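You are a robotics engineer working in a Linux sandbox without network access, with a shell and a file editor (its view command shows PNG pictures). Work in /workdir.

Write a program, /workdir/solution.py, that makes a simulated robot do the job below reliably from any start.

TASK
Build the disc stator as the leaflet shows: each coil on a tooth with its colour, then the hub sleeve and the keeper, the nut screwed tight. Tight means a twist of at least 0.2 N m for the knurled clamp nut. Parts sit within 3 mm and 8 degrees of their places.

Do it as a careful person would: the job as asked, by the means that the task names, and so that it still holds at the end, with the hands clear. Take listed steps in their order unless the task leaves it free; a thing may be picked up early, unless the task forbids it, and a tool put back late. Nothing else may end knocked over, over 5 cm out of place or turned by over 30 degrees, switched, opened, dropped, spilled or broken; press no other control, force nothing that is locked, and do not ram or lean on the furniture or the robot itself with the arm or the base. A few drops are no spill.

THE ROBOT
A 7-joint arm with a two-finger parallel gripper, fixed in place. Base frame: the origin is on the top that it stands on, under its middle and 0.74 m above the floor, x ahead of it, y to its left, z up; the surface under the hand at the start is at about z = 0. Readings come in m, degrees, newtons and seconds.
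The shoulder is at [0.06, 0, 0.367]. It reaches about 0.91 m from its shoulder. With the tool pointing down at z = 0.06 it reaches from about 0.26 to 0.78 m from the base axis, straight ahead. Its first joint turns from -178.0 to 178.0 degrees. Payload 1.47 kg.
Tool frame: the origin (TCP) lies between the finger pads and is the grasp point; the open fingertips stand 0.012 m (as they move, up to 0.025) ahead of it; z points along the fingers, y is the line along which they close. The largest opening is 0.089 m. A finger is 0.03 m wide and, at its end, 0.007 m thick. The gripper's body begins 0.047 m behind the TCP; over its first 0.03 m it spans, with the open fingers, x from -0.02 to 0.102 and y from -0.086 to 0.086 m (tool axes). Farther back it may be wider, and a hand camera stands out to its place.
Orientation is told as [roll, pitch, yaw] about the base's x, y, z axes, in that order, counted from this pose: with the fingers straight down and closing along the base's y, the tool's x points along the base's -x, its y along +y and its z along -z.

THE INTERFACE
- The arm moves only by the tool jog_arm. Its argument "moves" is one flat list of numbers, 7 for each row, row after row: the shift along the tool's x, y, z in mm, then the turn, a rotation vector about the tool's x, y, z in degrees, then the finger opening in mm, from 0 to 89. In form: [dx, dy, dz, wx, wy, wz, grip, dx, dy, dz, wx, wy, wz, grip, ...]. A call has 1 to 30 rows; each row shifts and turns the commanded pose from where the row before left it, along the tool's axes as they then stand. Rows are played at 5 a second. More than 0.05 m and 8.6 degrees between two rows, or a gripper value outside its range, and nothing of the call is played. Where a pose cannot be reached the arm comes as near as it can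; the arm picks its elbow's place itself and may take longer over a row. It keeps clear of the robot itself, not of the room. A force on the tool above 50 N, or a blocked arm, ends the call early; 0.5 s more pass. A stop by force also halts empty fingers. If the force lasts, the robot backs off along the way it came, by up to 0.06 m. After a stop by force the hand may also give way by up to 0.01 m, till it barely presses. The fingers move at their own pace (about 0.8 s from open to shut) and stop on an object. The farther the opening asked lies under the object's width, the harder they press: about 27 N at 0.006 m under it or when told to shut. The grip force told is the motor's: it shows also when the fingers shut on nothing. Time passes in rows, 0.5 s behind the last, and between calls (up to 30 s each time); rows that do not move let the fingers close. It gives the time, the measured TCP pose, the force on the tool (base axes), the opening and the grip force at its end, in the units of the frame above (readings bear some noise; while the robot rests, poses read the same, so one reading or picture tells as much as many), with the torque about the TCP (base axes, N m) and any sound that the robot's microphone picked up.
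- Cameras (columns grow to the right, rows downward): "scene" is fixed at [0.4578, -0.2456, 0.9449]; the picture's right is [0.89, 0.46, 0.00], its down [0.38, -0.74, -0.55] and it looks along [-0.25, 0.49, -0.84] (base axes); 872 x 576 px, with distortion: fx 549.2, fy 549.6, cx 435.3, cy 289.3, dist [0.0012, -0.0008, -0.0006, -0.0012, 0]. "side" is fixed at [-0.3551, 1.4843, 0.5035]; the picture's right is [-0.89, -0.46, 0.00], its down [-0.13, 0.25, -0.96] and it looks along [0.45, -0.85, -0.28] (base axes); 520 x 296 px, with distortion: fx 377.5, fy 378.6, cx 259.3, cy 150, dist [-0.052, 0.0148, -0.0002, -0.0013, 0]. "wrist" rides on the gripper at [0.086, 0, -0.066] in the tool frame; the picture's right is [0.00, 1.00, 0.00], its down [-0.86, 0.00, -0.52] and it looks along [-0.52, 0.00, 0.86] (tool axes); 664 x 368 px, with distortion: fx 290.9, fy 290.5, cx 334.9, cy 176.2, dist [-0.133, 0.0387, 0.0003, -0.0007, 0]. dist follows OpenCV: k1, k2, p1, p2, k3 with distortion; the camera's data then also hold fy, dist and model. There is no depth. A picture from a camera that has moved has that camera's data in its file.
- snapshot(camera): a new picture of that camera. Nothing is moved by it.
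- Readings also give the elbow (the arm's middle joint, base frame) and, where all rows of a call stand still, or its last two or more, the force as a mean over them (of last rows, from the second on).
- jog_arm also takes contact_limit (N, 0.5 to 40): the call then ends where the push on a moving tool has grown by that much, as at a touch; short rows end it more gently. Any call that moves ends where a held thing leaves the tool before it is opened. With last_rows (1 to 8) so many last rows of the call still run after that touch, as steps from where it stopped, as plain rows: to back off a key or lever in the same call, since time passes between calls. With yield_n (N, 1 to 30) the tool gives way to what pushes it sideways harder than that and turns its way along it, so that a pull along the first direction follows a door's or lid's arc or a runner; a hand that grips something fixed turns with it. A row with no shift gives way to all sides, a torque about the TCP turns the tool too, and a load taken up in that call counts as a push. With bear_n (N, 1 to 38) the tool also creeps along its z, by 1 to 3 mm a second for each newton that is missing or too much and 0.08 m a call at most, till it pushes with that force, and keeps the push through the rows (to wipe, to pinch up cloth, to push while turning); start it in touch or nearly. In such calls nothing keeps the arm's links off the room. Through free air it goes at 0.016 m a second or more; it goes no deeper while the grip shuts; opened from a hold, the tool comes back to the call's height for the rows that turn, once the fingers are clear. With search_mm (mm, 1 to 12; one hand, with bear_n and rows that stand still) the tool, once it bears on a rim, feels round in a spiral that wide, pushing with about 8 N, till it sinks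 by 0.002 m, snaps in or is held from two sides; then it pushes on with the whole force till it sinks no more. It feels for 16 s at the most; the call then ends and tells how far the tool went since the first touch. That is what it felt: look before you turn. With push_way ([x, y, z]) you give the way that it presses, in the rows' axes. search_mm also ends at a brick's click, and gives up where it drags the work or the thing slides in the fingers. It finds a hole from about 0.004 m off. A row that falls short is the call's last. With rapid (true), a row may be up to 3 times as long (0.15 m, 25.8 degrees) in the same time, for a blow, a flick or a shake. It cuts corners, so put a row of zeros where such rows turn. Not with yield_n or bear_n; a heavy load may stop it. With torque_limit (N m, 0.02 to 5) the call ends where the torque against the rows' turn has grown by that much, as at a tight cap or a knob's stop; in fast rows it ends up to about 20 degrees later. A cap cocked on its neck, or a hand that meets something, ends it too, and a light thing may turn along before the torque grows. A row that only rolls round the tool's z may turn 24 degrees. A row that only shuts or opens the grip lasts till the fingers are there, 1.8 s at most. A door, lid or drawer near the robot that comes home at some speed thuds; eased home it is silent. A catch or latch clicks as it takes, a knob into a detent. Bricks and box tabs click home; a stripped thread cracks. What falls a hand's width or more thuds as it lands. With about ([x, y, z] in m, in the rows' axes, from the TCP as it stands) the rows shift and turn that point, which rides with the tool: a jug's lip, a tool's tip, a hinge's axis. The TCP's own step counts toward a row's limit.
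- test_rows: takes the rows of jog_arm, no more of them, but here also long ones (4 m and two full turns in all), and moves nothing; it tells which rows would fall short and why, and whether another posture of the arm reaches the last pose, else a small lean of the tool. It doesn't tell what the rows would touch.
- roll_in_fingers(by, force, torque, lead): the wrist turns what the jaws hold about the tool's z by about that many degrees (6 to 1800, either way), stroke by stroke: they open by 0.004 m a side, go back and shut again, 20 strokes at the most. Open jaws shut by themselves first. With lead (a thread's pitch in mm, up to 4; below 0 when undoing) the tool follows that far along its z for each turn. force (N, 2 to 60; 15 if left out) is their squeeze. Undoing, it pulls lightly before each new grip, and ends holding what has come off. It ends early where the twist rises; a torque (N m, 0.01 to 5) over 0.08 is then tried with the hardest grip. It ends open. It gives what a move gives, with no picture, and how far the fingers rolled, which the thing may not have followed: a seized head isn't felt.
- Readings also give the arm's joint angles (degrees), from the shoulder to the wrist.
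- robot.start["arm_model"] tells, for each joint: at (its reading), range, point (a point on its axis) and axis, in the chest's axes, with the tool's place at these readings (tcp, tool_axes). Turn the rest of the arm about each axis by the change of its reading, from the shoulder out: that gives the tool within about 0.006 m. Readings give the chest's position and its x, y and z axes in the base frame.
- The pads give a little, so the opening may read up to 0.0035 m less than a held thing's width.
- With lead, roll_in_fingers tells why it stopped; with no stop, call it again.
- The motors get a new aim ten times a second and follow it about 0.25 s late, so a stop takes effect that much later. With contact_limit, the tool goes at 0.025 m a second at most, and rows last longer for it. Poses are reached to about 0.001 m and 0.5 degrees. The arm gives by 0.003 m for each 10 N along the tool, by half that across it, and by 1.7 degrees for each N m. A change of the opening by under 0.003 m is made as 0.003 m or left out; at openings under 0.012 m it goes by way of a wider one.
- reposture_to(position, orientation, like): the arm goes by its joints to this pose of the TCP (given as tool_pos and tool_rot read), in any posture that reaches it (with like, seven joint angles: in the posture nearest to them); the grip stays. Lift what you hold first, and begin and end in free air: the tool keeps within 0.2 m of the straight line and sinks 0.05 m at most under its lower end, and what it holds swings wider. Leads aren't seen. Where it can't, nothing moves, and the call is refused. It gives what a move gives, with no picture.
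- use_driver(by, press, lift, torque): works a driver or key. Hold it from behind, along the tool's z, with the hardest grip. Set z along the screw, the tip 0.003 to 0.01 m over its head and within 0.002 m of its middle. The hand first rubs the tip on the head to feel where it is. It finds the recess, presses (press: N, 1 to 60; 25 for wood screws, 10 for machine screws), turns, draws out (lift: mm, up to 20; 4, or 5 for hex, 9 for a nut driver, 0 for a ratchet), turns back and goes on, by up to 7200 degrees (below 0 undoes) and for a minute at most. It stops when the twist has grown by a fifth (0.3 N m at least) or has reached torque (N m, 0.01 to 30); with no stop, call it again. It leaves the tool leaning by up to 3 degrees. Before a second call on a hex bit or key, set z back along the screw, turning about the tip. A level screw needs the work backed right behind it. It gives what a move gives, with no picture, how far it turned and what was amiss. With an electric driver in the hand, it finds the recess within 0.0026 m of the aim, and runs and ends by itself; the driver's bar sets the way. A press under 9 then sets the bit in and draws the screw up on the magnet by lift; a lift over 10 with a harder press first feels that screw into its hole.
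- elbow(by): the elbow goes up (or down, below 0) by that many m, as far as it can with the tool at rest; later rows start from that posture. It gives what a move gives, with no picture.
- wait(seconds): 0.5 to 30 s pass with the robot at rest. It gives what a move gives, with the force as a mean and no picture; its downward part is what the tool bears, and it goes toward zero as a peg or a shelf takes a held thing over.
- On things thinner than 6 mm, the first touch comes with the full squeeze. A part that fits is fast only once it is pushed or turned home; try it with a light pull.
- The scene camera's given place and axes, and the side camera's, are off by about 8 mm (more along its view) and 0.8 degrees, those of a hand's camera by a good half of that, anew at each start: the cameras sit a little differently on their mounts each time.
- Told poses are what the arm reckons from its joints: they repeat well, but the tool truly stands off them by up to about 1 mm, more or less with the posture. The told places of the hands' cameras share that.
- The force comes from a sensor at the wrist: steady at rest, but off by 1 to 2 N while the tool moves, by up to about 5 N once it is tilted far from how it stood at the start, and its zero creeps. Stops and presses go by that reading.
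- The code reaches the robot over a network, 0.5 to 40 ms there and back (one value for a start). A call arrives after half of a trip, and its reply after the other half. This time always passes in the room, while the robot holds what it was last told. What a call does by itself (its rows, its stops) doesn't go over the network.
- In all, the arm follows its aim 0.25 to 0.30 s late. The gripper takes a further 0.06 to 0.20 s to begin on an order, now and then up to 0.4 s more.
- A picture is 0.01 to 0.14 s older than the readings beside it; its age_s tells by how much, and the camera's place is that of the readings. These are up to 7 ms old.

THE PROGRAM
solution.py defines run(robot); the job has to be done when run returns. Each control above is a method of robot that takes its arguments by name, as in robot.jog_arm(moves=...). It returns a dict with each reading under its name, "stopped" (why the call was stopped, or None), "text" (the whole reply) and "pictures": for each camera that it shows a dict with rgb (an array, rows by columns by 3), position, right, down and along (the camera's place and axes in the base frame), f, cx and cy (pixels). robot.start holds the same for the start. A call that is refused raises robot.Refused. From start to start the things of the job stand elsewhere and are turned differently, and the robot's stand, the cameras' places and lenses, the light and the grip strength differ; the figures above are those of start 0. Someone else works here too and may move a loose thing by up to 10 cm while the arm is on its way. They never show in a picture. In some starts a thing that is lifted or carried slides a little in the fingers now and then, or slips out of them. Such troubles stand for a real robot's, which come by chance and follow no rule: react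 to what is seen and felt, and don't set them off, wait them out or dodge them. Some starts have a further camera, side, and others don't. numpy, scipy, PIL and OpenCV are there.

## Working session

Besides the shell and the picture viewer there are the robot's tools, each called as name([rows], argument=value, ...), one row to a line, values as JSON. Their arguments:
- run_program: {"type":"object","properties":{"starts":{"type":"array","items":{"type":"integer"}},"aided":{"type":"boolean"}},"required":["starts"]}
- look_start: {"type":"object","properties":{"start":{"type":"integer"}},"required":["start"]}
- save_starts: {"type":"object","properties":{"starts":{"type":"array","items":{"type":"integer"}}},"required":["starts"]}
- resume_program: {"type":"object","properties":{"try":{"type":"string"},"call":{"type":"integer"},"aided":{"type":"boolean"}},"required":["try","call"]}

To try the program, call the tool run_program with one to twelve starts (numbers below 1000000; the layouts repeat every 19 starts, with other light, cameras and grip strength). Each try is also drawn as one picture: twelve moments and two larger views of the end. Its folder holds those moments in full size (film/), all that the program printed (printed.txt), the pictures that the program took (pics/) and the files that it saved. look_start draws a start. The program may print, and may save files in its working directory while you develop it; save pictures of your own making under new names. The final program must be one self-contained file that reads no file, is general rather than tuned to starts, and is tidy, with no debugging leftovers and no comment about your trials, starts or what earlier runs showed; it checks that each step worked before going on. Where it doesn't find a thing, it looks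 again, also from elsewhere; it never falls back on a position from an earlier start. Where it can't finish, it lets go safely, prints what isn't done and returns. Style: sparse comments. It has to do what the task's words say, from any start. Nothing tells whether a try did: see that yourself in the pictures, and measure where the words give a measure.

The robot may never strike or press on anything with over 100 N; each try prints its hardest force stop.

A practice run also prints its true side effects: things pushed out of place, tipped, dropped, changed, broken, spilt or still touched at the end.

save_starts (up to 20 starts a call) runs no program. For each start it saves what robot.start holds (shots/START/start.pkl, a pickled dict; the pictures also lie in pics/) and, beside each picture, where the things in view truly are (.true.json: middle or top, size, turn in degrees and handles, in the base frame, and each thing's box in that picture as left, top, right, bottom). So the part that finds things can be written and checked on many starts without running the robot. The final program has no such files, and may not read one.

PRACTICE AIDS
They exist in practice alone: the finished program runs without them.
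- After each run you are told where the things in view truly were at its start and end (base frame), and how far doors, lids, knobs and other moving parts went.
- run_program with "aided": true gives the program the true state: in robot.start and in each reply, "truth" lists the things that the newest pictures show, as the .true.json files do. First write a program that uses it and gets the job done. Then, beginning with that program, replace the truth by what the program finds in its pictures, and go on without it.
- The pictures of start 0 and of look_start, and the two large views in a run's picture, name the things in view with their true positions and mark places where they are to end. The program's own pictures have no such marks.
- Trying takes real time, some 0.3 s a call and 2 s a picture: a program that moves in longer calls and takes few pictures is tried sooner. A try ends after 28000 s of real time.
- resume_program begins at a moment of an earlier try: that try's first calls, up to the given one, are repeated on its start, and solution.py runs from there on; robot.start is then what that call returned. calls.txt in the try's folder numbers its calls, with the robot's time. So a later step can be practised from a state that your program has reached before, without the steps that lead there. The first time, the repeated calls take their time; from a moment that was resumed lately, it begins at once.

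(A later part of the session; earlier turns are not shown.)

```bash
cd /workdir; cat src/a_head.py src/b_arm.py
```

```text
"""Builds the disc stator: nine coils by colour, the hub sleeve, the keeper and the clamp nut."""
import heapq
from contextlib import suppress
from dataclasses import dataclass
from functools import lru_cache
from itertools import product

import cv2
import numpy as np
from scipy.ndimage import gaussian_filter1d, median_filter
from scipy.optimize import least_squares
from scipy.spatial.transform import Rotation

rad = np.radians
norm = np.linalg.norm
FLIP = np.diag([1.0, -1.0, -1.0])

# The robot
SHOULDER = np.array([0.06, 0.0, 0.367])
UPPER_ARM, FOREARM, WRIST_BACK, WRIST_ASIDE = 0.2977, 0.3512, 0.247, 0.076
PLATE = np.array([[-0.135, -0.135, 0.075], [0.14, 0.215, 0.10]])
PILLARS = [(0.0, 0.0, 0.12, 0.075), (0.06, 0.0, 0.068, 0.42),
           (-0.10, 0.17, 0.027, 2.0), (-0.10, 0.17, 0.043, 0.115)]  # x, y, radius, top
MAX_TWIST = rad(150)
CAMERA = np.array([0.086, 0.0, -0.066])
UPRIGHT = [(0.477, 0.37), (0.464, 0.31), (0.44, 0.252), (0.408, 0.20), (0.367, 0.155)]  # reach, height at joint 2 = 0

# The things; each one's frame lies in the middle of its underside
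LEAFLET_WIDTH, LEAFLET_DEPTH, LEAFLET_RIDGE, LEAFLET_TOP = 0.42, 0.193, 0.153, 0.265
DISC_RADIUS, DISC_FLOOR, TOOTH_TOP, STUD_TOP = 0.085, 0.012, 0.0358, 0.058
TOOTH_CIRCLE, DOT_CIRCLE, DOT_RADIUS = 0.0595, 0.0634, 0.0075
TOOTH_ANGLES = rad(40.0) * np.arange(9)
COIL_HOLE = np.array([[-0.0145, -0.0075], [0.0145, -0.01807], [0.0145, 0.01807], [-0.0145, 0.0075]])
COIL_RIM, COIL_WALL = 0.00514, 0.0065
NUT_PITCH = 0.00125
COLOURS = ("red", "yellow", "blue")


@dataclass(frozen=True)
class Kind:
    name: str
    count: int
    height: float
    radius: float
    seat: float
    width: float
    face: float = 0.0
    bore: float = 0.0

    @property
    def coil(self):
        return self.name in COLOURS


COILS = [Kind(colour, 3, 0.020, 0.030, DISC_FLOOR, 0.042) for colour in COLOURS]
SLEEVE = Kind("sleeve", 1, 0.020, 0.014, DISC_FLOOR, 0.028, 0.0137, 0.0054)
KEEPER = Kind("keeper", 1, 0.018, 0.0425, 0.032, 0.0334, 0.0167, 0.0046)
NUT = Kind("nut", 1, 0.016, 0.014, 0.050, 0.0275, 0.0135, 0.0046)
KINDS = COILS + [SLEEVE, KEEPER, NUT]


@dataclass(eq=False)
class Part:
    kind: Kind
    pose: np.ndarray
    score: float = 0.0
    staged: bool = False
    fallen: bool = False

    @property
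    def middle(self):
        return self.pose[:3, 3] + self.pose[:3, 2] * self.kind.height / 2


class Trouble(Exception):
    """A step went wrong and may be tried again."""


class Lost(Trouble):
    """A part cannot be found anywhere."""


# ---------------------------------------------------------------- frames

def frame(position=(0.0, 0.0, 0.0), rotation=None):
    pose = np.eye(4)
    pose[:3, 3] = position
    if rotation is not None:
        pose[:3, :3] = rotation
    return pose


def turn(vector):
    return cv2.Rodrigues(np.asarray(vector, float))[0]


def flat(x, y, yaw=0.0, z=0.0):
    return frame((x, y, z), turn((0, 0, yaw)))


def nudge(six):
    return frame(six[:3], turn(six[3:]))


def as_six(pose):
    return np.r_[pose[:3, 3], Rotation.from_matrix(pose[:3, :3]).as_rotvec()]


def inverse(pose):
    return frame(-pose[:3, 3] @ pose[:3, :3], pose[:3, :3].T)


def place(pose, points):
    return points @ np.swapaxes(pose[..., :3, :3], -1, -2) + pose[..., None, :3, 3]


def raised(pose, by):
    return frame((0, 0, by)) @ pose


def backed(tool, by):
    """A tool pose drawn back as straight upward as can be done without moving along the fingers' closing line."""
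    way = (0, 0, 1) - tool[2, 1] * tool[:3, 1]
    return frame(by * way / norm(way)) @ tool


def yaw_of(pose):
    return np.arctan2(pose[1, 0], pose[0, 0])


def tilt_of(pose):
    return np.arccos(min(1.0, abs(pose[2, 2])))


def apart(a, b):
    return norm(a[:2, 3] - b[:2, 3])


def wrap(angle):
    return (angle + np.pi) % (2 * np.pi) - np.pi


def ring(radius, z=0.0, count=24):
    angles = np.linspace(0, 2 * np.pi, count, endpoint=False)
    return np.c_[radius * np.cos(angles), radius * np.sin(angles), np.full(count, z)]


def pose_at(polar):
    """Tool poses from rows of (bearing, reach, height, twist, lean outward, lean sideways)."""
    bearing, reach, height, twist, outward, sideways = np.atleast_2d(polar).T
    zero = np.zeros_like(bearing)
    rotation = (Rotation.from_rotvec(np.c_[zero, zero, bearing])
                * Rotation.from_rotvec(np.c_[sideways, -outward, zero])
                * Rotation.from_rotvec(np.c_[zero, zero, -twist]))
    poses = np.tile(np.eye(4), (len(bearing), 1, 1))
    poses[:, :3, :3] = rotation.as_matrix() @ FLIP
    poses[:, :3, 3] = np.c_[SHOULDER[0] + reach * np.cos(bearing), reach * np.sin(bearing), height]
    return poses


def polar_of(pose):
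    x, y = pose[:2, 3] - SHOULDER[:2]
    bearing = np.arctan2(y, x)
    rotation = turn((0, 0, -bearing)) @ pose[:3, :3] @ FLIP
    lean = np.array([-rotation[1, 2], rotation[0, 2], 0.0])
    lean *= np.arccos(np.clip(rotation[2, 2], -1, 1)) / max(norm(lean), 1e-9)
    twist = -yaw_of(turn(-lean) @ rotation)
    return np.array([bearing, np.hypot(x, y), pose[2, 3], twist, -lean[1], lean[0]])


def sweep(a, b, step=0.04, angle=rad(8)):
    """Poses along the straight line between two polar poses, both ends included."""
    change = np.subtract(b, a)
    length = norm([change[0] * max(a[1], b[1]), change[1], change[2]])
    turning = abs(change[0] - change[3]) + norm(change[4:]) + abs(change[0]) * max(norm(a[4:]), norm(b[4:]))
    return pose_at(np.linspace(a, b, int(max(length / step, turning / angle)) + 2))


# ---------------------------------------------------------------- shapes

def tip_ahead(opening):
    return np.interp(opening, [0, 0.028, 0.042, 0.055, 0.070, 0.089],
                     [0.0243, 0.0248, 0.0237, 0.0219, 0.0184, 0.0121])


def finger_blocks(opening):
    """One finger as stacked sections of (z, half width, inner y, outer y) in tool axes."""
    tip, half = tip_ahead(opening), opening / 2
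    knuckle = np.interp(opening, [0, 0.036, 0.056, 0.089], [0.058, 0.069, 0.076, 0.087])
    level = np.interp(opening, [0.036, 0.056, 0.089], [-0.052, -0.058, -0.075])
    return [((tip, 0.015, half, half + 0.008), (tip - 0.030, 0.015, half, half + 0.013)),
            ((tip - 0.030, 0.016, half, half + 0.015), (tip - 0.052, 0.018, half, half + 0.023)),
            ((tip - 0.052, 0.016, half, half + 0.023), (level, 0.008, 0.02, knuckle)),
            ((level, 0.008, 0.02, knuckle), (-0.10, 0.008, 0.02, 0.055))]


def shell(low, high, spacing):
    """Points on the skin between two rectangles, each given as (z, x0, x1, y0, y1)."""
    def steps(length):
        return np.linspace(0, 1, int(np.ceil(abs(length) / spacing)) + 1)

    points = []
    levels = steps(high[0] - low[0])
    for share in levels:
        z, x0, x1, y0, y1 = np.add(low, share * np.subtract(high, low))
        u, v = np.meshgrid(steps(x1 - x0), steps(y1 - y0))
        keep = (u % 1 == 0) | (v % 1 == 0) | (share == 0)
        points.append(np.c_[x0 + u[keep] * (x1 - x0), y0 + v[keep] * (y1 - y0), np.full(keep.sum(), z)])
    return np.vstack(points)


@lru_cache(maxsize=None)
def hand_points(opening_mm):
    finger = np.vstack([shell((a[0], -a[1], *a[1:]), (b[0], -b[1], *b[1:]), spacing)
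                        for (a, b), spacing in zip(finger_blocks(opening_mm / 1000), (0.008, 0.013, 0.02, 0.02))])
    body = [((-0.047, -0.020, 0.020, -0.052, 0.052), (-0.075, -0.024, 0.024, -0.052, 0.052), 0.013),
            ((-0.090, -0.032, 0.032, -0.052, 0.052), (-0.155, -0.038, 0.038, -0.048, 0.048), 0.022),
            ((-0.086, -0.055, -0.032, -0.022, 0.022), (-0.124, -0.055, -0.032, -0.022, 0.022), 0.016),
            ((-0.068, 0.077, 0.111, -0.014, 0.014), (-0.104, 0.077, 0.111, -0.014, 0.014), 0.018),
            ((-0.105, 0.060, 0.095, -0.010, 0.010), (-0.135, 0.037, 0.050, -0.010, 0.010), 0.020)]
    return np.vstack([finger, finger * (1, -1, 1), ring(0.05, -0.17, 16), ring(0.042, -0.20, 12)]
                     + [shell(*block) for block in body])


def coil_edge(offset, z, count=8, inset=0.1):
    """Points along the four sides of a coil's hole, moved outward, and their normals."""
    points, normals = [], []
    for a, b in zip(COIL_HOLE, np.roll(COIL_HOLE, -1, 0)):
        outward = np.array([b[1] - a[1], a[0] - b[0]]) / norm(b - a)
        for share in np.linspace(inset, 1 - inset, count):
            points.append([*(a + share * (b - a) + offset * outward), z])
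            normals.append([*outward, 0.0])
    return np.array(points), np.array(normals)


COIL_SIDES = coil_edge(0.0, 0.0, 1, 0.5)


def beyond_hole(points):
    """How far points in a coil's frame lie outside of its hole."""
    middles, normals = COIL_SIDES
    return (points[..., :2] @ normals[:, :2].T - (middles * normals).sum(1)).max(-1)


@lru_cache(maxsize=None)
def outline(kind):
    if kind.coil:
        return np.vstack([coil_edge(COIL_WALL, z, 4, 0.0)[0] for z in (0.0, kind.height)])
    return np.vstack([ring(kind.radius, 0.0, 16), ring(kind.radius, 0.003, 16), ring(kind.face, kind.height, 16)])


def part_distance(part, points):
    local = place(inverse(part.pose), points)
    kind, radial, z = part.kind, norm(local[:, :2], axis=1), local[:, 2]
    if kind.coil:
        return np.maximum.reduce([beyond_hole(local) - COIL_WALL, radial - kind.radius, z - kind.height, -z])
    foot, hub = np.maximum(radial - kind.radius, z - 0.004), np.maximum(radial - kind.face, z - kind.height)
    return np.maximum(np.minimum(foot, hub), -z)


def parts_distance(parts, points):
    """Distance to the nearest of these parts; infinite where none is near."""
    distance = np.full(len(points), np.inf)
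    low = np.flatnonzero(points[:, 2] < 0.06 + max((part.pose[2, 3] for part in parts), default=0.0))
    for part in parts:
        near = low[norm(points[low, :2] - part.pose[:2, 3], axis=1) < 0.08]
        distance[near] = np.minimum(distance[near], part_distance(part, points[near]))
    return distance


def disc_distance(disc, points):
    """Distance to the bare disc: its plate, teeth and stud."""
    x, y, z = place(inverse(disc), points).T
    radial, angle = np.hypot(x, y), (np.arctan2(y, x) + rad(20)) % rad(40) - rad(20)
    tooth = beyond_hole(np.c_[radial * np.cos(angle) - TOOTH_CIRCLE, radial * np.sin(angle)])
    return np.minimum.reduce([np.maximum(radial - DISC_RADIUS, z - DISC_FLOOR), np.maximum(tooth, z - TOOTH_TOP),
                              np.maximum(radial - 0.004, z - STUD_TOP)])


def arm_balls(poses):
    """Middles of balls that cover wrist and forearm with the elbow up, and the shoulder-wrist span."""
    along = poses[:, :3, 2]
    neck = poses[:, :3, 3] - WRIST_BACK * along
    inward = (SHOULDER - neck) * (1, 1, 0)
    inward -= along * (inward * along).sum(1, keepdims=True)
    wrist = neck + WRIST_ASIDE * inward / norm(inward, axis=1, keepdims=True)
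    span = norm(wrist - SHOULDER, axis=1, keepdims=True)
    line = (wrist - SHOULDER) / span
    up = (0, 0, 1) - line * line[:, 2:]
    foot = (span ** 2 + UPPER_ARM ** 2 - FOREARM ** 2) / (2 * span)
    rise = np.sqrt(np.maximum(UPPER_ARM ** 2 - foot ** 2, 0))
    elbow = SHOULDER + foot * line + rise * up / norm(up, axis=1, keepdims=True)
    balls = [neck, (neck + wrist) / 2] + [wrist + share * (elbow - wrist) for share in (0, 0.15, 0.3, 0.5, 0.7)]
    return np.stack(balls, 1), span[:, 0]


# ---------------------------------------------------------------- the arm

class Arm:
    def __init__(self, robot):
        self.robot = robot
        self.opening = 0.089
        self.read(robot.start)

    def read(self, reply):
        self.reply = reply
        rotation = Rotation.from_euler("xyz", reply["tool_rot"], degrees=True).as_matrix()
        self.pose = frame(reply["tool_pos"], rotation @ np.diag([-1.0, 1.0, -1.0]))
        self.width = reply["grip_width"]
        return reply

    def rows(self, poses, opening):
        rows = []
        for a, b in zip(poses, poses[1:]):
            six = as_six(inverse(a) @ b)
            rows += [*(1000 * six[:3]), *np.degrees(six[3:]), 1000 * opening]
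        return [float(value) for value in rows]

    def follow(self, poses, **options):
        """Goes from where the tool is through these poses; tells why it stopped, if it did."""
        for first in range(0, len(poses), 30):
            rows = self.rows([self.pose, *poses[first:first + 30]], self.opening)
            stopped = self.read(self.robot.jog_arm(moves=rows, **options))["stopped"]
            if stopped:
                return stopped
        return None

    def line(self, goal, step=0.03, **options):
        six = as_six(inverse(self.pose) @ goal)
        count = int(max(norm(six[:3]) / step, norm(six[3:]) / rad(8))) + 1
        return self.follow([self.pose @ nudge(six * (i + 1) / count) for i in range(count)], **options)

    def swing(self, polar):
        return self.follow(sweep(polar_of(self.pose), polar)[1:])

    def grip(self, opening):
        self.opening = opening
        self.read(self.robot.jog_arm(moves=[0, 0, 0, 0, 0, 0, 1000 * opening]))

    def screw(self, down, angle, step=rad(8), **options):
        """Moves along and about the tool's z from the commanded pose, which under load is not the measured one."""
        count = max(1, int(np.ceil(abs(angle) / step)))
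        row = [0, 0, 1000 * down / count, 0, 0, float(np.degrees(angle)) / count, 1000 * self.opening]
        return self.read(self.robot.jog_arm(moves=row * count, **options))["stopped"]

    def shortfall(self, poses, opening):
        return self.robot.test_rows(moves=self.rows([self.pose, *poses], opening)).get("would fall short")

    def unfold(self):
        """Rises from the start pose, untwists the wrist and draws in."""
        self.line(raised(self.pose, max(0.0, 0.38 - self.pose[2, 3])), step=0.04)
        bearing, reach, height, twist = polar_of(self.pose)[:4]
        self.swing([bearing, min(reach, 0.42), height, twist, 0, 0])
        self.screw(0.0, -rad(self.reply["joint angles"][6]), rad(15))
        self.raise_elbow()
        if self.skew > rad(45):
            self.swing([bearing, *UPRIGHT[0], 0, 0, 0])
            self.straighten()
        self.swing([bearing, 0.30, height, 0, 0, 0])

    def raise_elbow(self):
        if self.skew > rad(20):
            before = np.round(self.reply["joint angles"])  # DEV
            with suppress(self.robot.Refused):
                self.read(self.robot.elbow(by=0.3))
            print("  elbow", before[[0, 1, 2, 4, 5]], np.round(self.reply["joint angles"])[[0, 1, 2, 4, 5]], self.reply["stopped"] or "")  # DEV

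    def straighten(self):
        """Brings the joints to mid-range; with the upper arm upright the tool hardly stirs in that."""
        bearing, joints = float(np.degrees(polar_of(self.pose)[0])), self.reply["joint angles"]
        if self.skew > rad(10):
            with suppress(self.robot.Refused):
                self.read(self.robot.reposture_to(position=self.pose[:3, 3].tolist(), orientation=[0, 0, bearing % 360 - 180],
                                                  like=[bearing, 0, 0, joints[3], 0, 180 - joints[3], 0]))
            print("  straighten", np.round(joints), np.round(self.reply["joint angles"]), self.reply["stopped"] or "")  # DEV

    @property
    def skew(self):
        """How far elbow or forearm have wandered from mid-range."""
        joints = self.reply["joint angles"]
        return rad(max(abs(joints[2]), abs(joints[4]) - 45))
```

```bash
cd /workdir; cat src/f_job.py | sed -n 1,420p
```

```text
# ---------------------------------------------------------------- the job

LIFT = 0.03
GAP = 0.014
HOVER = 0.015
SETTLED = np.array([0.02, 0.02, 0.0005, 0.002, 0.002, 0.5])
GRIPPED = np.array([0.003, 0.003, 0.001, 0.015, 0.015, 0.15])
SLID = np.array([0.004, 0.004, 0.004, 0.06, 0.06, 0.15])
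SEATED = np.array([0.001, 0.001, 0.01, 0.05, 0.05, 0.03])


class Job:
    def __init__(self, robot):
        self.robot, self.arm, self.camera, self.room = robot, Arm(robot), Camera(), Room()
        self.views = []
        self.teeth = [None] * 9
        self.refused = []
        self.leads = []
        self.kind = self.held = self.grasp = None
        self.shortfall = None

    # ------------------------------------------------------------ moving and looking

    def look(self):
        picture = self.robot.snapshot(camera="wrist")["pictures"]["wrist"]
        return View(self.camera, picture, self.arm.pose, self.arm.width)

    def scan(self):
        self.views.append(self.look())
        self.room.carve(self.views[-1])
        return self.views[-1]

    def travel(self, goal, opening=None, then=(), insist=False):
        """Moves the tool, by way of a fresh posture if the hand is empty and the present one does not serve.

        To insist is to try a posture in which the shoulder trails behind, too."""
        arm, bearing = self.arm, polar_of(goal)[0]
        stands = [np.clip(bearing, rad(-120), rad(90))]
        if insist:
            stands.insert(int(abs(bearing) < rad(100)), stands[0] - np.copysign(rad(60), bearing))
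        arm.raise_elbow()
        if self.kind is None and arm.skew > rad(45):
            self.straighten(polar_of(arm.pose)[0])
        if self.kind is None and arm.skew + 0.4 * abs(bearing - polar_of(arm.pose)[0]) > rad(50):
            self.straighten(stands.pop(0))
        while not self.move(goal, opening, then):
            if self.kind is not None or not stands or "another posture" not in (self.shortfall or ""):
                return False
            self.straighten(stands.pop(0))
        return True

    def straighten(self, bearing):
        """Renews the arm's posture in free air near this bearing."""
        bearing = np.clip(bearing, rad(-120), rad(90))
        poses = pose_at([[bearing + shift, *stand, 0, 0, 0] for shift in rad([0, -25, 25, -50, 50]) for stand in UPRIGHT])
        for pose in poses[self.room.clearance(poses, hand(self.arm.width)) > 0.04][:3]:
            if self.move(pose):
                self.arm.straighten()
                return

    def move(self, goal, opening=None, then=()):
        """Takes the tool to a pose round all obstacles, provided that it can go on to the poses in then."""
        arm = self.arm
        opening = arm.width if opening is None else opening
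        points = hand(max(opening, arm.width), self.kind, self.held)
        route = self.room.route(polar_of(arm.pose), polar_of(goal), points, self.kind is not None)
        if route is None:
            print("  no route")  # DEV
            self.shortfall = None
            return False
        legs = zip([polar_of(arm.pose), *route], route)
        poses = [pose for a, b in legs for pose in sweep(a, b, 0.25, rad(50))[1:]]
        self.shortfall = arm.shortfall((poses + list(then))[:30], opening)
        if self.shortfall:
            print("  short", self.shortfall[:110])  # DEV
            return False
        if self.kind is None:
            arm.opening = opening
        for node in route:
            stopped = arm.swing(node)
            self.check_grip()
            if stopped or norm(arm.pose[:3, 3] - pose_at(node)[0, :3, 3]) > 0.01:
                raise Trouble(f"the arm stopped on its way ({stopped})")
        return True

    def check_grip(self):
        if self.kind is not None and self.arm.width < self.arm.opening + 0.004:
            kind, self.kind, self.held = self.kind, None, None
            self.leads.append(self.arm.pose[:2, 3])
            raise Trouble(f"the {kind.name} part slipped out of the fingers")

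    def look_at(self, point, distance, twist=None):
        """Takes a picture of a point from about this distance, with the wrist near the given twist."""
        twist = np.clip(polar_of(self.arm.pose)[3], -2, 2) if twist is None else twist
        bearing = polar_of(frame(point))[0]
        options = []
        for change in rad([0, 25, -25, 50, -50, 90, -90, 130, -130]):
            for lean in rad([0, 20, -20, 40]):
                for further in (0.0, 0.04, 0.09, 0.16, 0.24):
                    pose = pose_at([bearing, 0, 0, twist + change, lean, 0])[0]
                    sight = pose[:3, :3] @ (-0.37, 0, 0.93) * (distance + further)
                    pose[:3, 3] = point - sight - pose[:3, :3] @ CAMERA
                    options.append((abs(change) + 2 * abs(lean) + 8 * further, pose, sight))
        tries = 0
        for _, pose, sight in sorted(options, key=lambda option: option[0]):
            ray = point - np.linspace(0.2, 1, 20)[:, None] * sight
            if (pose[2, 3] > 0.08 and abs(polar_of(pose)[3]) < rad(135) and self.room.distance(ray, None).min() > 0.008
                    and self.room.clearance(pose, hand(0.07))[0] > 0.02):
                if self.travel(pose, 0.07):
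                    return self.scan()
                tries += 1
                if tries == 4:
                    break
        return None

    # ------------------------------------------------------------ getting to know the table

    def survey(self, shift=0.0):
        """Sweeps the arm round at a height, looking down and outward, as far as the table goes."""
        stands = [[(0.36, 0.32, 12), (0.30, 0.38, 15), (0.22, 0.40, 18)],
                  [(0.50, 0.36, 42), (0.43, 0.38, 45), (0.35, 0.42, 48)]]

        def visit(bearing):
            count = len(self.views)
            for choices in stands:
                for reach, height, lean in choices:
                    pose = pose_at([bearing, reach, height, 0, rad(lean), 0])[0]
                    if self.room.clearance(pose, hand(0.089))[0] > 0.03 and self.travel(pose, 0.089):
                        self.scan()
                        break
            stands.reverse()
            if self.room.leaflet is None:
                self.room.find_leaflet()
            return len(self.views) > count

        home = polar_of(self.arm.pose)[0] + shift
        visit(home)
        for side in (1, -1) if home > 0 else (-1, 1):
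            for bearing in home + side * rad(34) * np.arange(1, 8):
                spots = pose_at([[bearing, reach, 0, 0, 0, 0] for reach in np.linspace(0.22, 0.6, 20)])[:, :3, 3]
                if abs(bearing) > rad(135) or self.room.table[self.room.index(spots)].mean() < 0.1 or not visit(bearing):
                    break

    def calibrate(self):
        """Finds the disc, and from several views of its dots the camera's true mount and the teeth's colours."""
        sightings = [(view, find_disc(view)) for view in self.views]
        disc = max((found for _, found in sightings), key=lambda found: found.quality)
        if disc.quality < 0.45:
            raise Trouble("the disc is not in sight")
        disc = self.room.disc = flat(*disc.pose[:2, 3], yaw_of(disc.pose))
        self.room.excuse(disc, DISC_RADIUS + 0.03)
        for twist, distance in ((0, 0.17), (110, 0.15), (40, 0.21), (-40, 0.14), (-110, 0.18)):
            view = self.look_at(disc[:3, 3] + (0, 0, TOOTH_TOP), distance, rad(twist))
            if view is not None:
                sightings.append((view, find_disc(view, disc, 0.12)))
        last = next(found.pose for _, found in reversed(sightings) if found.quality > 0.45)
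        disc = flat(*last[:2, 3], yaw_of(last))
        sightings = [(view, fit_disc(view, same_turn(found.pose, disc), LOOSE)) for view, found in sightings
                     if found.quality > 0.45 and apart(found.pose, disc) < 0.02]
        spread = np.r_[[0.005] * 3, [0.01] * 3, 1.0, 1.0, 1.0]

        def misfits(x):
            pose = disc @ flat(*x[6:])
            return np.concatenate([misfit(view, found.edges, pose, view.told @ nudge(x[:6])) * found.edges[3]
                                   for view, found in sightings] + [x / spread])

        start = least_squares(misfits, np.zeros(9), x_scale=1e-3).x
        result = least_squares(misfits, start, x_scale=1e-3, loss="cauchy", f_scale=0.7)
        self.camera.error = nudge(result.x[:6])
        self.room.disc = disc @ flat(*result.x[6:])
        colours = sum(dot_colours(view, self.room.disc) for view, _ in sightings)
        self.teeth = [COLOURS[i] for i in colours.argmax(1)]
        print("cal", len(sightings), np.round(result.x[:6] * 1000, 1), "%.2f" % np.median(abs(result.fun)), np.round(as_six(self.room.disc), 4)[[0, 1, 5]], "".join(t[0] for t in self.teeth))  # DEV
        if any(self.teeth.count(colour) != 3 for colour in COLOURS):
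            raise Trouble("the teeth's colours are unclear")

    def redraw(self):
        """Draws the map anew from all views, with the calibrated camera."""
        self.room.free[:] = self.room.table[:] = False
        for view in self.views:
            self.room.carve(view)
        self.room.find_leaflet()
        self.room.excuse(self.room.disc, DISC_RADIUS + 0.03)

    def take_stock(self, views):
        """Adds the loose parts seen in these views to the known ones, as far as some are missing."""
        seen = [part for view in views for kind in KINDS if self.missing(kind) for part in find_parts(view, kind)]
        for part in sorted(seen, key=lambda part: -part.score):
            if part.score > (0.62 if part.kind is SLEEVE else 0.45) and self.missing(part.kind) and self.is_new(part):
                self.room.parts.append(part)
                self.room.excuse(part.pose, part.kind.radius + 0.02)

    def is_new(self, found, but=None):
        return (apart(found.pose, self.room.disc) > DISC_RADIUS and norm(found.pose[:2, 3]) < 0.95
                and all(apart(found.pose, part.pose) > 0.025 for part in self.room.parts if part is not but))

    def unexplained(self):
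        """Spots of the table within reach that no picture has shown bare, those most like a lone thing first."""
        room = self.room
        ground = np.dstack([room.cells, np.full(room.SIZE, 0.01)])
        hidden = cv2.morphologyEx((~room.free[0]).astype(np.uint8), cv2.MORPH_OPEN, np.ones((4, 4), np.uint8)) > 0
        hidden &= ((room.cells < PLATE[0, :2] + 0.02) | (room.cells > PLATE[1, :2] - 0.02)).any(2)
        hidden &= norm(room.cells, axis=2) < 0.88
        if room.leaflet is not None:
            hidden &= room.leaflet_distance(ground) > 0.005
        lone, spots = cv2.blur(room.table.astype(np.float32), (21, 21)) * hidden, []
        while lone.max() > 0.2 and len(spots) < 12:
            spots.append(room.cells[np.unravel_index(lone.argmax(), lone.shape)])
            lone[norm(room.cells - spots[-1], axis=2) < 0.09] = 0
        return spots

    def inspect(self, kind, spot, stands):
        """Looks at a spot from these (distance, twist) stands for as long as such a part is missing."""
        count = len(self.views)
        for distance, twist in stands:
            if self.missing(kind) and self.look_at(spot, distance, twist):
                self.take_stock(self.views[-1:])
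                print("  search", kind.name, np.round(spot, 2), self.missing(kind))  # DEV
        return self.views[count:]

    def search(self, kind):
        """Looks for a part where one was last; if none is known, at what the map leaves open, then all round."""
        while self.leads:
            spot = self.leads.pop()
            views = self.inspect(kind, np.r_[spot, 0.02], ((0.20, None), (0.30, rad(60)), (0.25, rad(-60))))
            self.find_fallen(kind, views, spot, 0.2, 3)
        if self.missing(kind) == self.left(kind) > 0:
            for spot in self.unexplained():
                self.inspect(kind, np.r_[spot, 0.02], ((0.20, None),))
        if self.missing(kind) == self.left(kind) > 0:
            count = len(self.views)
            self.survey(rad(17))
            self.take_stock(self.views[count:])
            self.find_fallen(kind, self.views[count:], (0.1, 0.0), 0.8, 6)
        if self.missing(kind) == self.left(kind) > 0:
            raise Lost(f"a {kind.name} part is nowhere to be seen")

    def find_fallen(self, kind, views, near, within, count):
        """Looks for a part that lies on its side, leans on something or rests on the disc."""
        if not views or not self.missing(kind):
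            return
        evidence = Evidence(views, kind, self.room)
        for rough in sorted(map(evidence.best, evidence.spots(near, within, count)), key=lambda part: -part.score):
            print("  rough %.2f" % rough.score, np.round(rough.middle, 3), "%.0f" % np.degrees(tilt_of(rough.pose)))  # DEV
            if rough.score < 0.2:
                return
            views = self.inspect(kind, rough.middle, [(0.12, twist) for twist in rad([-115, 0, 115])])
            if views and self.missing(kind):
                close = Evidence(views, kind, self.room)
                part = max((close.best(rough.middle, seed) for seed in range(3)), key=lambda part: part.score)
                print("> fallen", kind.name, "%.2f" % part.score, np.round(part.middle, 3), "%.0f" % np.degrees(tilt_of(part.pose)), self.arm.reply["time_s"])  # DEV
                if part.score > {NUT: 0.45, KEEPER: 0.52}.get(kind, 0.68):
                    self.adopt(part)
            if not self.missing(kind):
                return

    def adopt(self, part):
        """Takes note of a fallen part, which may have dropped right onto its seat."""
        room, kind = self.room, part.kind
        for slot in self.free_teeth(kind) if kind.coil else [0.0]:
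            error = inverse(room.seat(kind, slot)) @ part.pose
            if norm(error[:2, 3]) < 0.003 and error[2, 3] < (0.012 if kind is NUT else 0.004) and tilt_of(error) < rad(8):
                if kind is not NUT:
                    self.confirm(kind, slot)
                room.fitted.append((kind, slot))
                return
        if not kind.coil:
            toward = np.array([0, 0, 1.0]) if tilt_of(part.pose) > rad(45) else room.disc[:3, 3] - part.middle
            part.pose = part.pose @ flat(0, 0, np.arctan2(toward @ part.pose[:3, 1], toward @ part.pose[:3, 0]))
        room.parts.append(part)
        room.excuse(part.pose, kind.radius + 0.025)

    def free_teeth(self, kind):
        return [tooth for tooth in range(9) if self.teeth[tooth] == kind.name and (kind, tooth) not in self.room.fitted]

    def left(self, kind):
        return kind.count - sum(other is kind for other, _ in self.room.fitted)

    def missing(self, kind):
        return self.left(kind) - sum(part.kind is kind for part in self.room.parts)

    # ------------------------------------------------------------ planning

    @staticmethod
    def let_go_height(kind, grasp):
        """How far above its seat a part is let go: fingers that would not fit between the teeth stay over them."""
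        lowest = place(grasp.pose, hand(grasp.width))[:, 2].min()
        return 0.0 if grasp.plain else TOOTH_TOP + 0.001 - lowest - kind.seat

    def pick_strain(self, part, grasp, pose=None):
        pose = (part.pose if pose is None else pose) @ grasp.pose
        if (abs(polar_of(pose)[3]) > MAX_TWIST or self.was_refused(pose) or pose[2, 2] > -0.5 or abs(pose[2, 1]) > 0.7
                or place(pose, hand(grasp.width + GAP))[:, 2].min() < 0.002):
            return np.inf, None
        poses = np.array([backed(pose, LIFT * share) for share in (0, 0.5, 1)])
        daring = 0.002 if part and part.fallen else 0.0
        options = []
        for gap, extra in ((GAP, 0.0), (0.008, 0.4), (0.005, 0.8)):
            room = self.room.clearance(poses, hand(grasp.width + gap), disc="fine", skip=part).min()
            options.append((strain(pose, room + daring) + extra, grasp.width + gap))
            if not -0.008 < room < 0.012:
                break
        return min(options)

    def put_strain(self, kind, grasp, slot):
        pose = raised(self.room.seat(kind, slot), self.let_go_height(kind, grasp)) @ grasp.pose
        if abs(polar_of(pose)[3]) > MAX_TWIST or self.was_refused(pose):
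            return np.inf
        top = self.entry(kind) + 0.012 + grasp.pose[2, 3] - pose[2, 3]
        poses = np.array([raised(pose, top * share) for share in (0, 0.5, 1)])
        fallen = next((part for part in self.room.parts if part.fallen), None)
        room = self.room.clearance(poses, hand(grasp.width + 0.008, kind, inverse(grasp.pose)), disc=None, skip=fallen).min()
        return strain(pose, room) + grasp.awkward + 5 * self.room.hidden(poses[-1], place(self.room.disc, DOTS))

    @staticmethod
    def entry(kind):
        return TOOTH_TOP if kind.coil else STUD_TOP

    def was_refused(self, pose):
        return any(apart(pose, other) < 0.012 and norm(as_six(inverse(other) @ pose)[3:]) < 0.1 for other in self.refused)

    def plan_puts(self, kind):
        """For each grasp that serves to fit a part, its cost and the best slot."""
        if kind.coil:
            return {grasp: min((self.put_strain(kind, grasp, slot), slot) for slot in self.free_teeth(kind))
                    for grasp in grasps(kind) if tilt_of(grasp.pose) < rad(35)}
        upright = [grasp for grasp in grasps(kind) if grasp.plain]
        cost, angle = min((self.put_strain(kind, upright[0], angle), angle) for angle in rad(np.arange(0, 360, 15)))
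        return {grasp: (cost, angle + yaw_of(upright[0].pose) - yaw_of(grasp.pose)) for grasp in upright}

    def plan_pick(self, parts, puts):
        """The best (part, grasp, opening, slot), if any; the slot is None if the part has to be taken anew first."""
        best, easiest = (np.inf,), min(cost for cost, _ in puts.values())
        for part in parts:
            for grasp in sorted(grasps(part.kind) + tight_grasps(part.kind), key=lambda grasp: grasp.awkward):
                cost, slot = (np.inf, None) if part.fallen else puts.get(grasp, (np.inf, None))
                detour = easiest + 1.2 + 0.4 * grasp.awkward + 3 * part.staged + 1.5 * (grasp.awkward > 1.4) + 6 * grasp.crosswise
                cost, slot = (cost, slot) if cost <= detour else (detour, None)
                cost += 0.3 * apart(part.pose, self.arm.pose)
                if cost < best[0]:
                    extra, opening = self.pick_strain(part, grasp)
                    if cost + extra < best[0]:
                        best = (cost + extra, part, grasp, opening, slot)
        return best[1:]

    # ------------------------------------------------------------ handling

    def pick(self, part, grasp, opening):
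        arm, kind = self.arm, part.kind
        if not part.fallen and not shows_top(backed(part.pose @ grasp.pose, LIFT), part):
            self.recheck(part, self.look_at(part.pose[:3, 3], 0.15), 0.004)
        goal = part.pose @ grasp.pose
        if not self.travel(backed(goal, LIFT), opening, [goal], insist=True):
            self.refused.append(goal)
            raise Trouble(f"the arm cannot get at the {kind.name} part that way")
        if shows_top(arm.pose, part):
            self.recheck(part, self.look(), 0.008)
        goal = part.pose @ grasp.pose
        arm.line(backed(goal, LIFT - 0.005))
        try:
            if arm.line(goal, step=0.01, contact_limit=6):
                self.forget(part)
                raise Trouble(f"the fingers met something at the {kind.name} part")
            if shows_top(arm.pose, part):
                self.recheck(part, self.look(), 0.0035, sure=True)
            held = inverse(arm.pose) @ part.pose
            held[1, 3] = inverse(grasp.pose)[1, 3]
            arm.grip(kind.width - 0.012)
            print(" pick", kind.name, np.round(part.pose[:2, 3], 3), "%.0f/%.1f" % (np.degrees(tilt_of(grasp.pose)), grasp.awkward), "w", arm.width, "J7", arm.reply["joint angles"][6], "t", arm.reply["time_s"])  # DEV
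            if not kind.width - 0.004 < arm.width < grasp.width + 0.004:
                arm.grip(opening)
                self.forget(part)
                raise Trouble(f"the fingers did not close properly on the {kind.name} part")
            self.room.parts.remove(part)
            self.kind, self.held, self.grasp = kind, held, grasp
        finally:
            arm.line(backed(arm.pose, LIFT))
        self.check_grip()

    def forget(self, part):
        self.room.parts.remove(part)
        self.leads.append(part.pose[:2, 3])

    def recheck(self, part, view, tolerance, sure=False):
        """Brings a standing part's pose up to date; it is trouble if it has moved by more than the tolerance.

        Unless it is sure to be there, a part that does not show is looked for anew."""
        before = part.pose
        for within, least in ((0.012, 0.3), (0.12, 0.45)) if view else ():
            for found in find_parts(view, part.kind, before, within):
                if found.score > least and self.is_new(found, part):
                    part.pose = found.pose if part.kind.coil else flat(*found.pose[:2, 3], yaw_of(before))
                    if apart(part.pose, before) > tolerance or abs(yaw_of(inverse(before) @ part.pose)) > rad(12):
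                        raise Trouble(f"the {part.kind.name} part is not where it was")
                    return
        if view and not sure:
            self.forget(part)
            raise Trouble(f"the {part.kind.name} part has gone")

    def shift(self, part):
        """Moves a part that offers no grip with the shut fingertips."""
        arm, room, kind, options = self.arm, self.room, part.kind, []
        if not part.fallen:
            self.recheck(part, self.look_at(part.pose[:3, 3], 0.18), 0.008)
        body = place(raised(part.pose, 0.002), outline(kind))

        def strains(poses):
            free = [room.clearance(raised(poses, by), hand(0.0), disc="fine", skip=part) for by in (0.0, HOVER)]
            return np.array([strain(pose, least) for pose, least in zip(poses, np.minimum(*free))])

        for starts, shifts in strokes(part):
            costs = strains(starts) + 2 * starts[:, 2, 2]
            starts, costs = starts[np.argsort(costs)[:30]], np.sort(costs)[:30]
            for shift in shifts:
                way = np.vstack([body + share * shift for share in (0.25, 0.5, 0.75, 1.0)])
                blocked = room.distance(way, "fine", part).min() < 0.002 or not room.table[room.index(way)].any()
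                after = flat(*(part.pose[:3, 3] + shift)[:2], yaw_of(part.pose))
                grip = 20 if blocked else min(self.pick_strain(part, grasp, after)[0] for grasp in grasps(kind)[::3])
```

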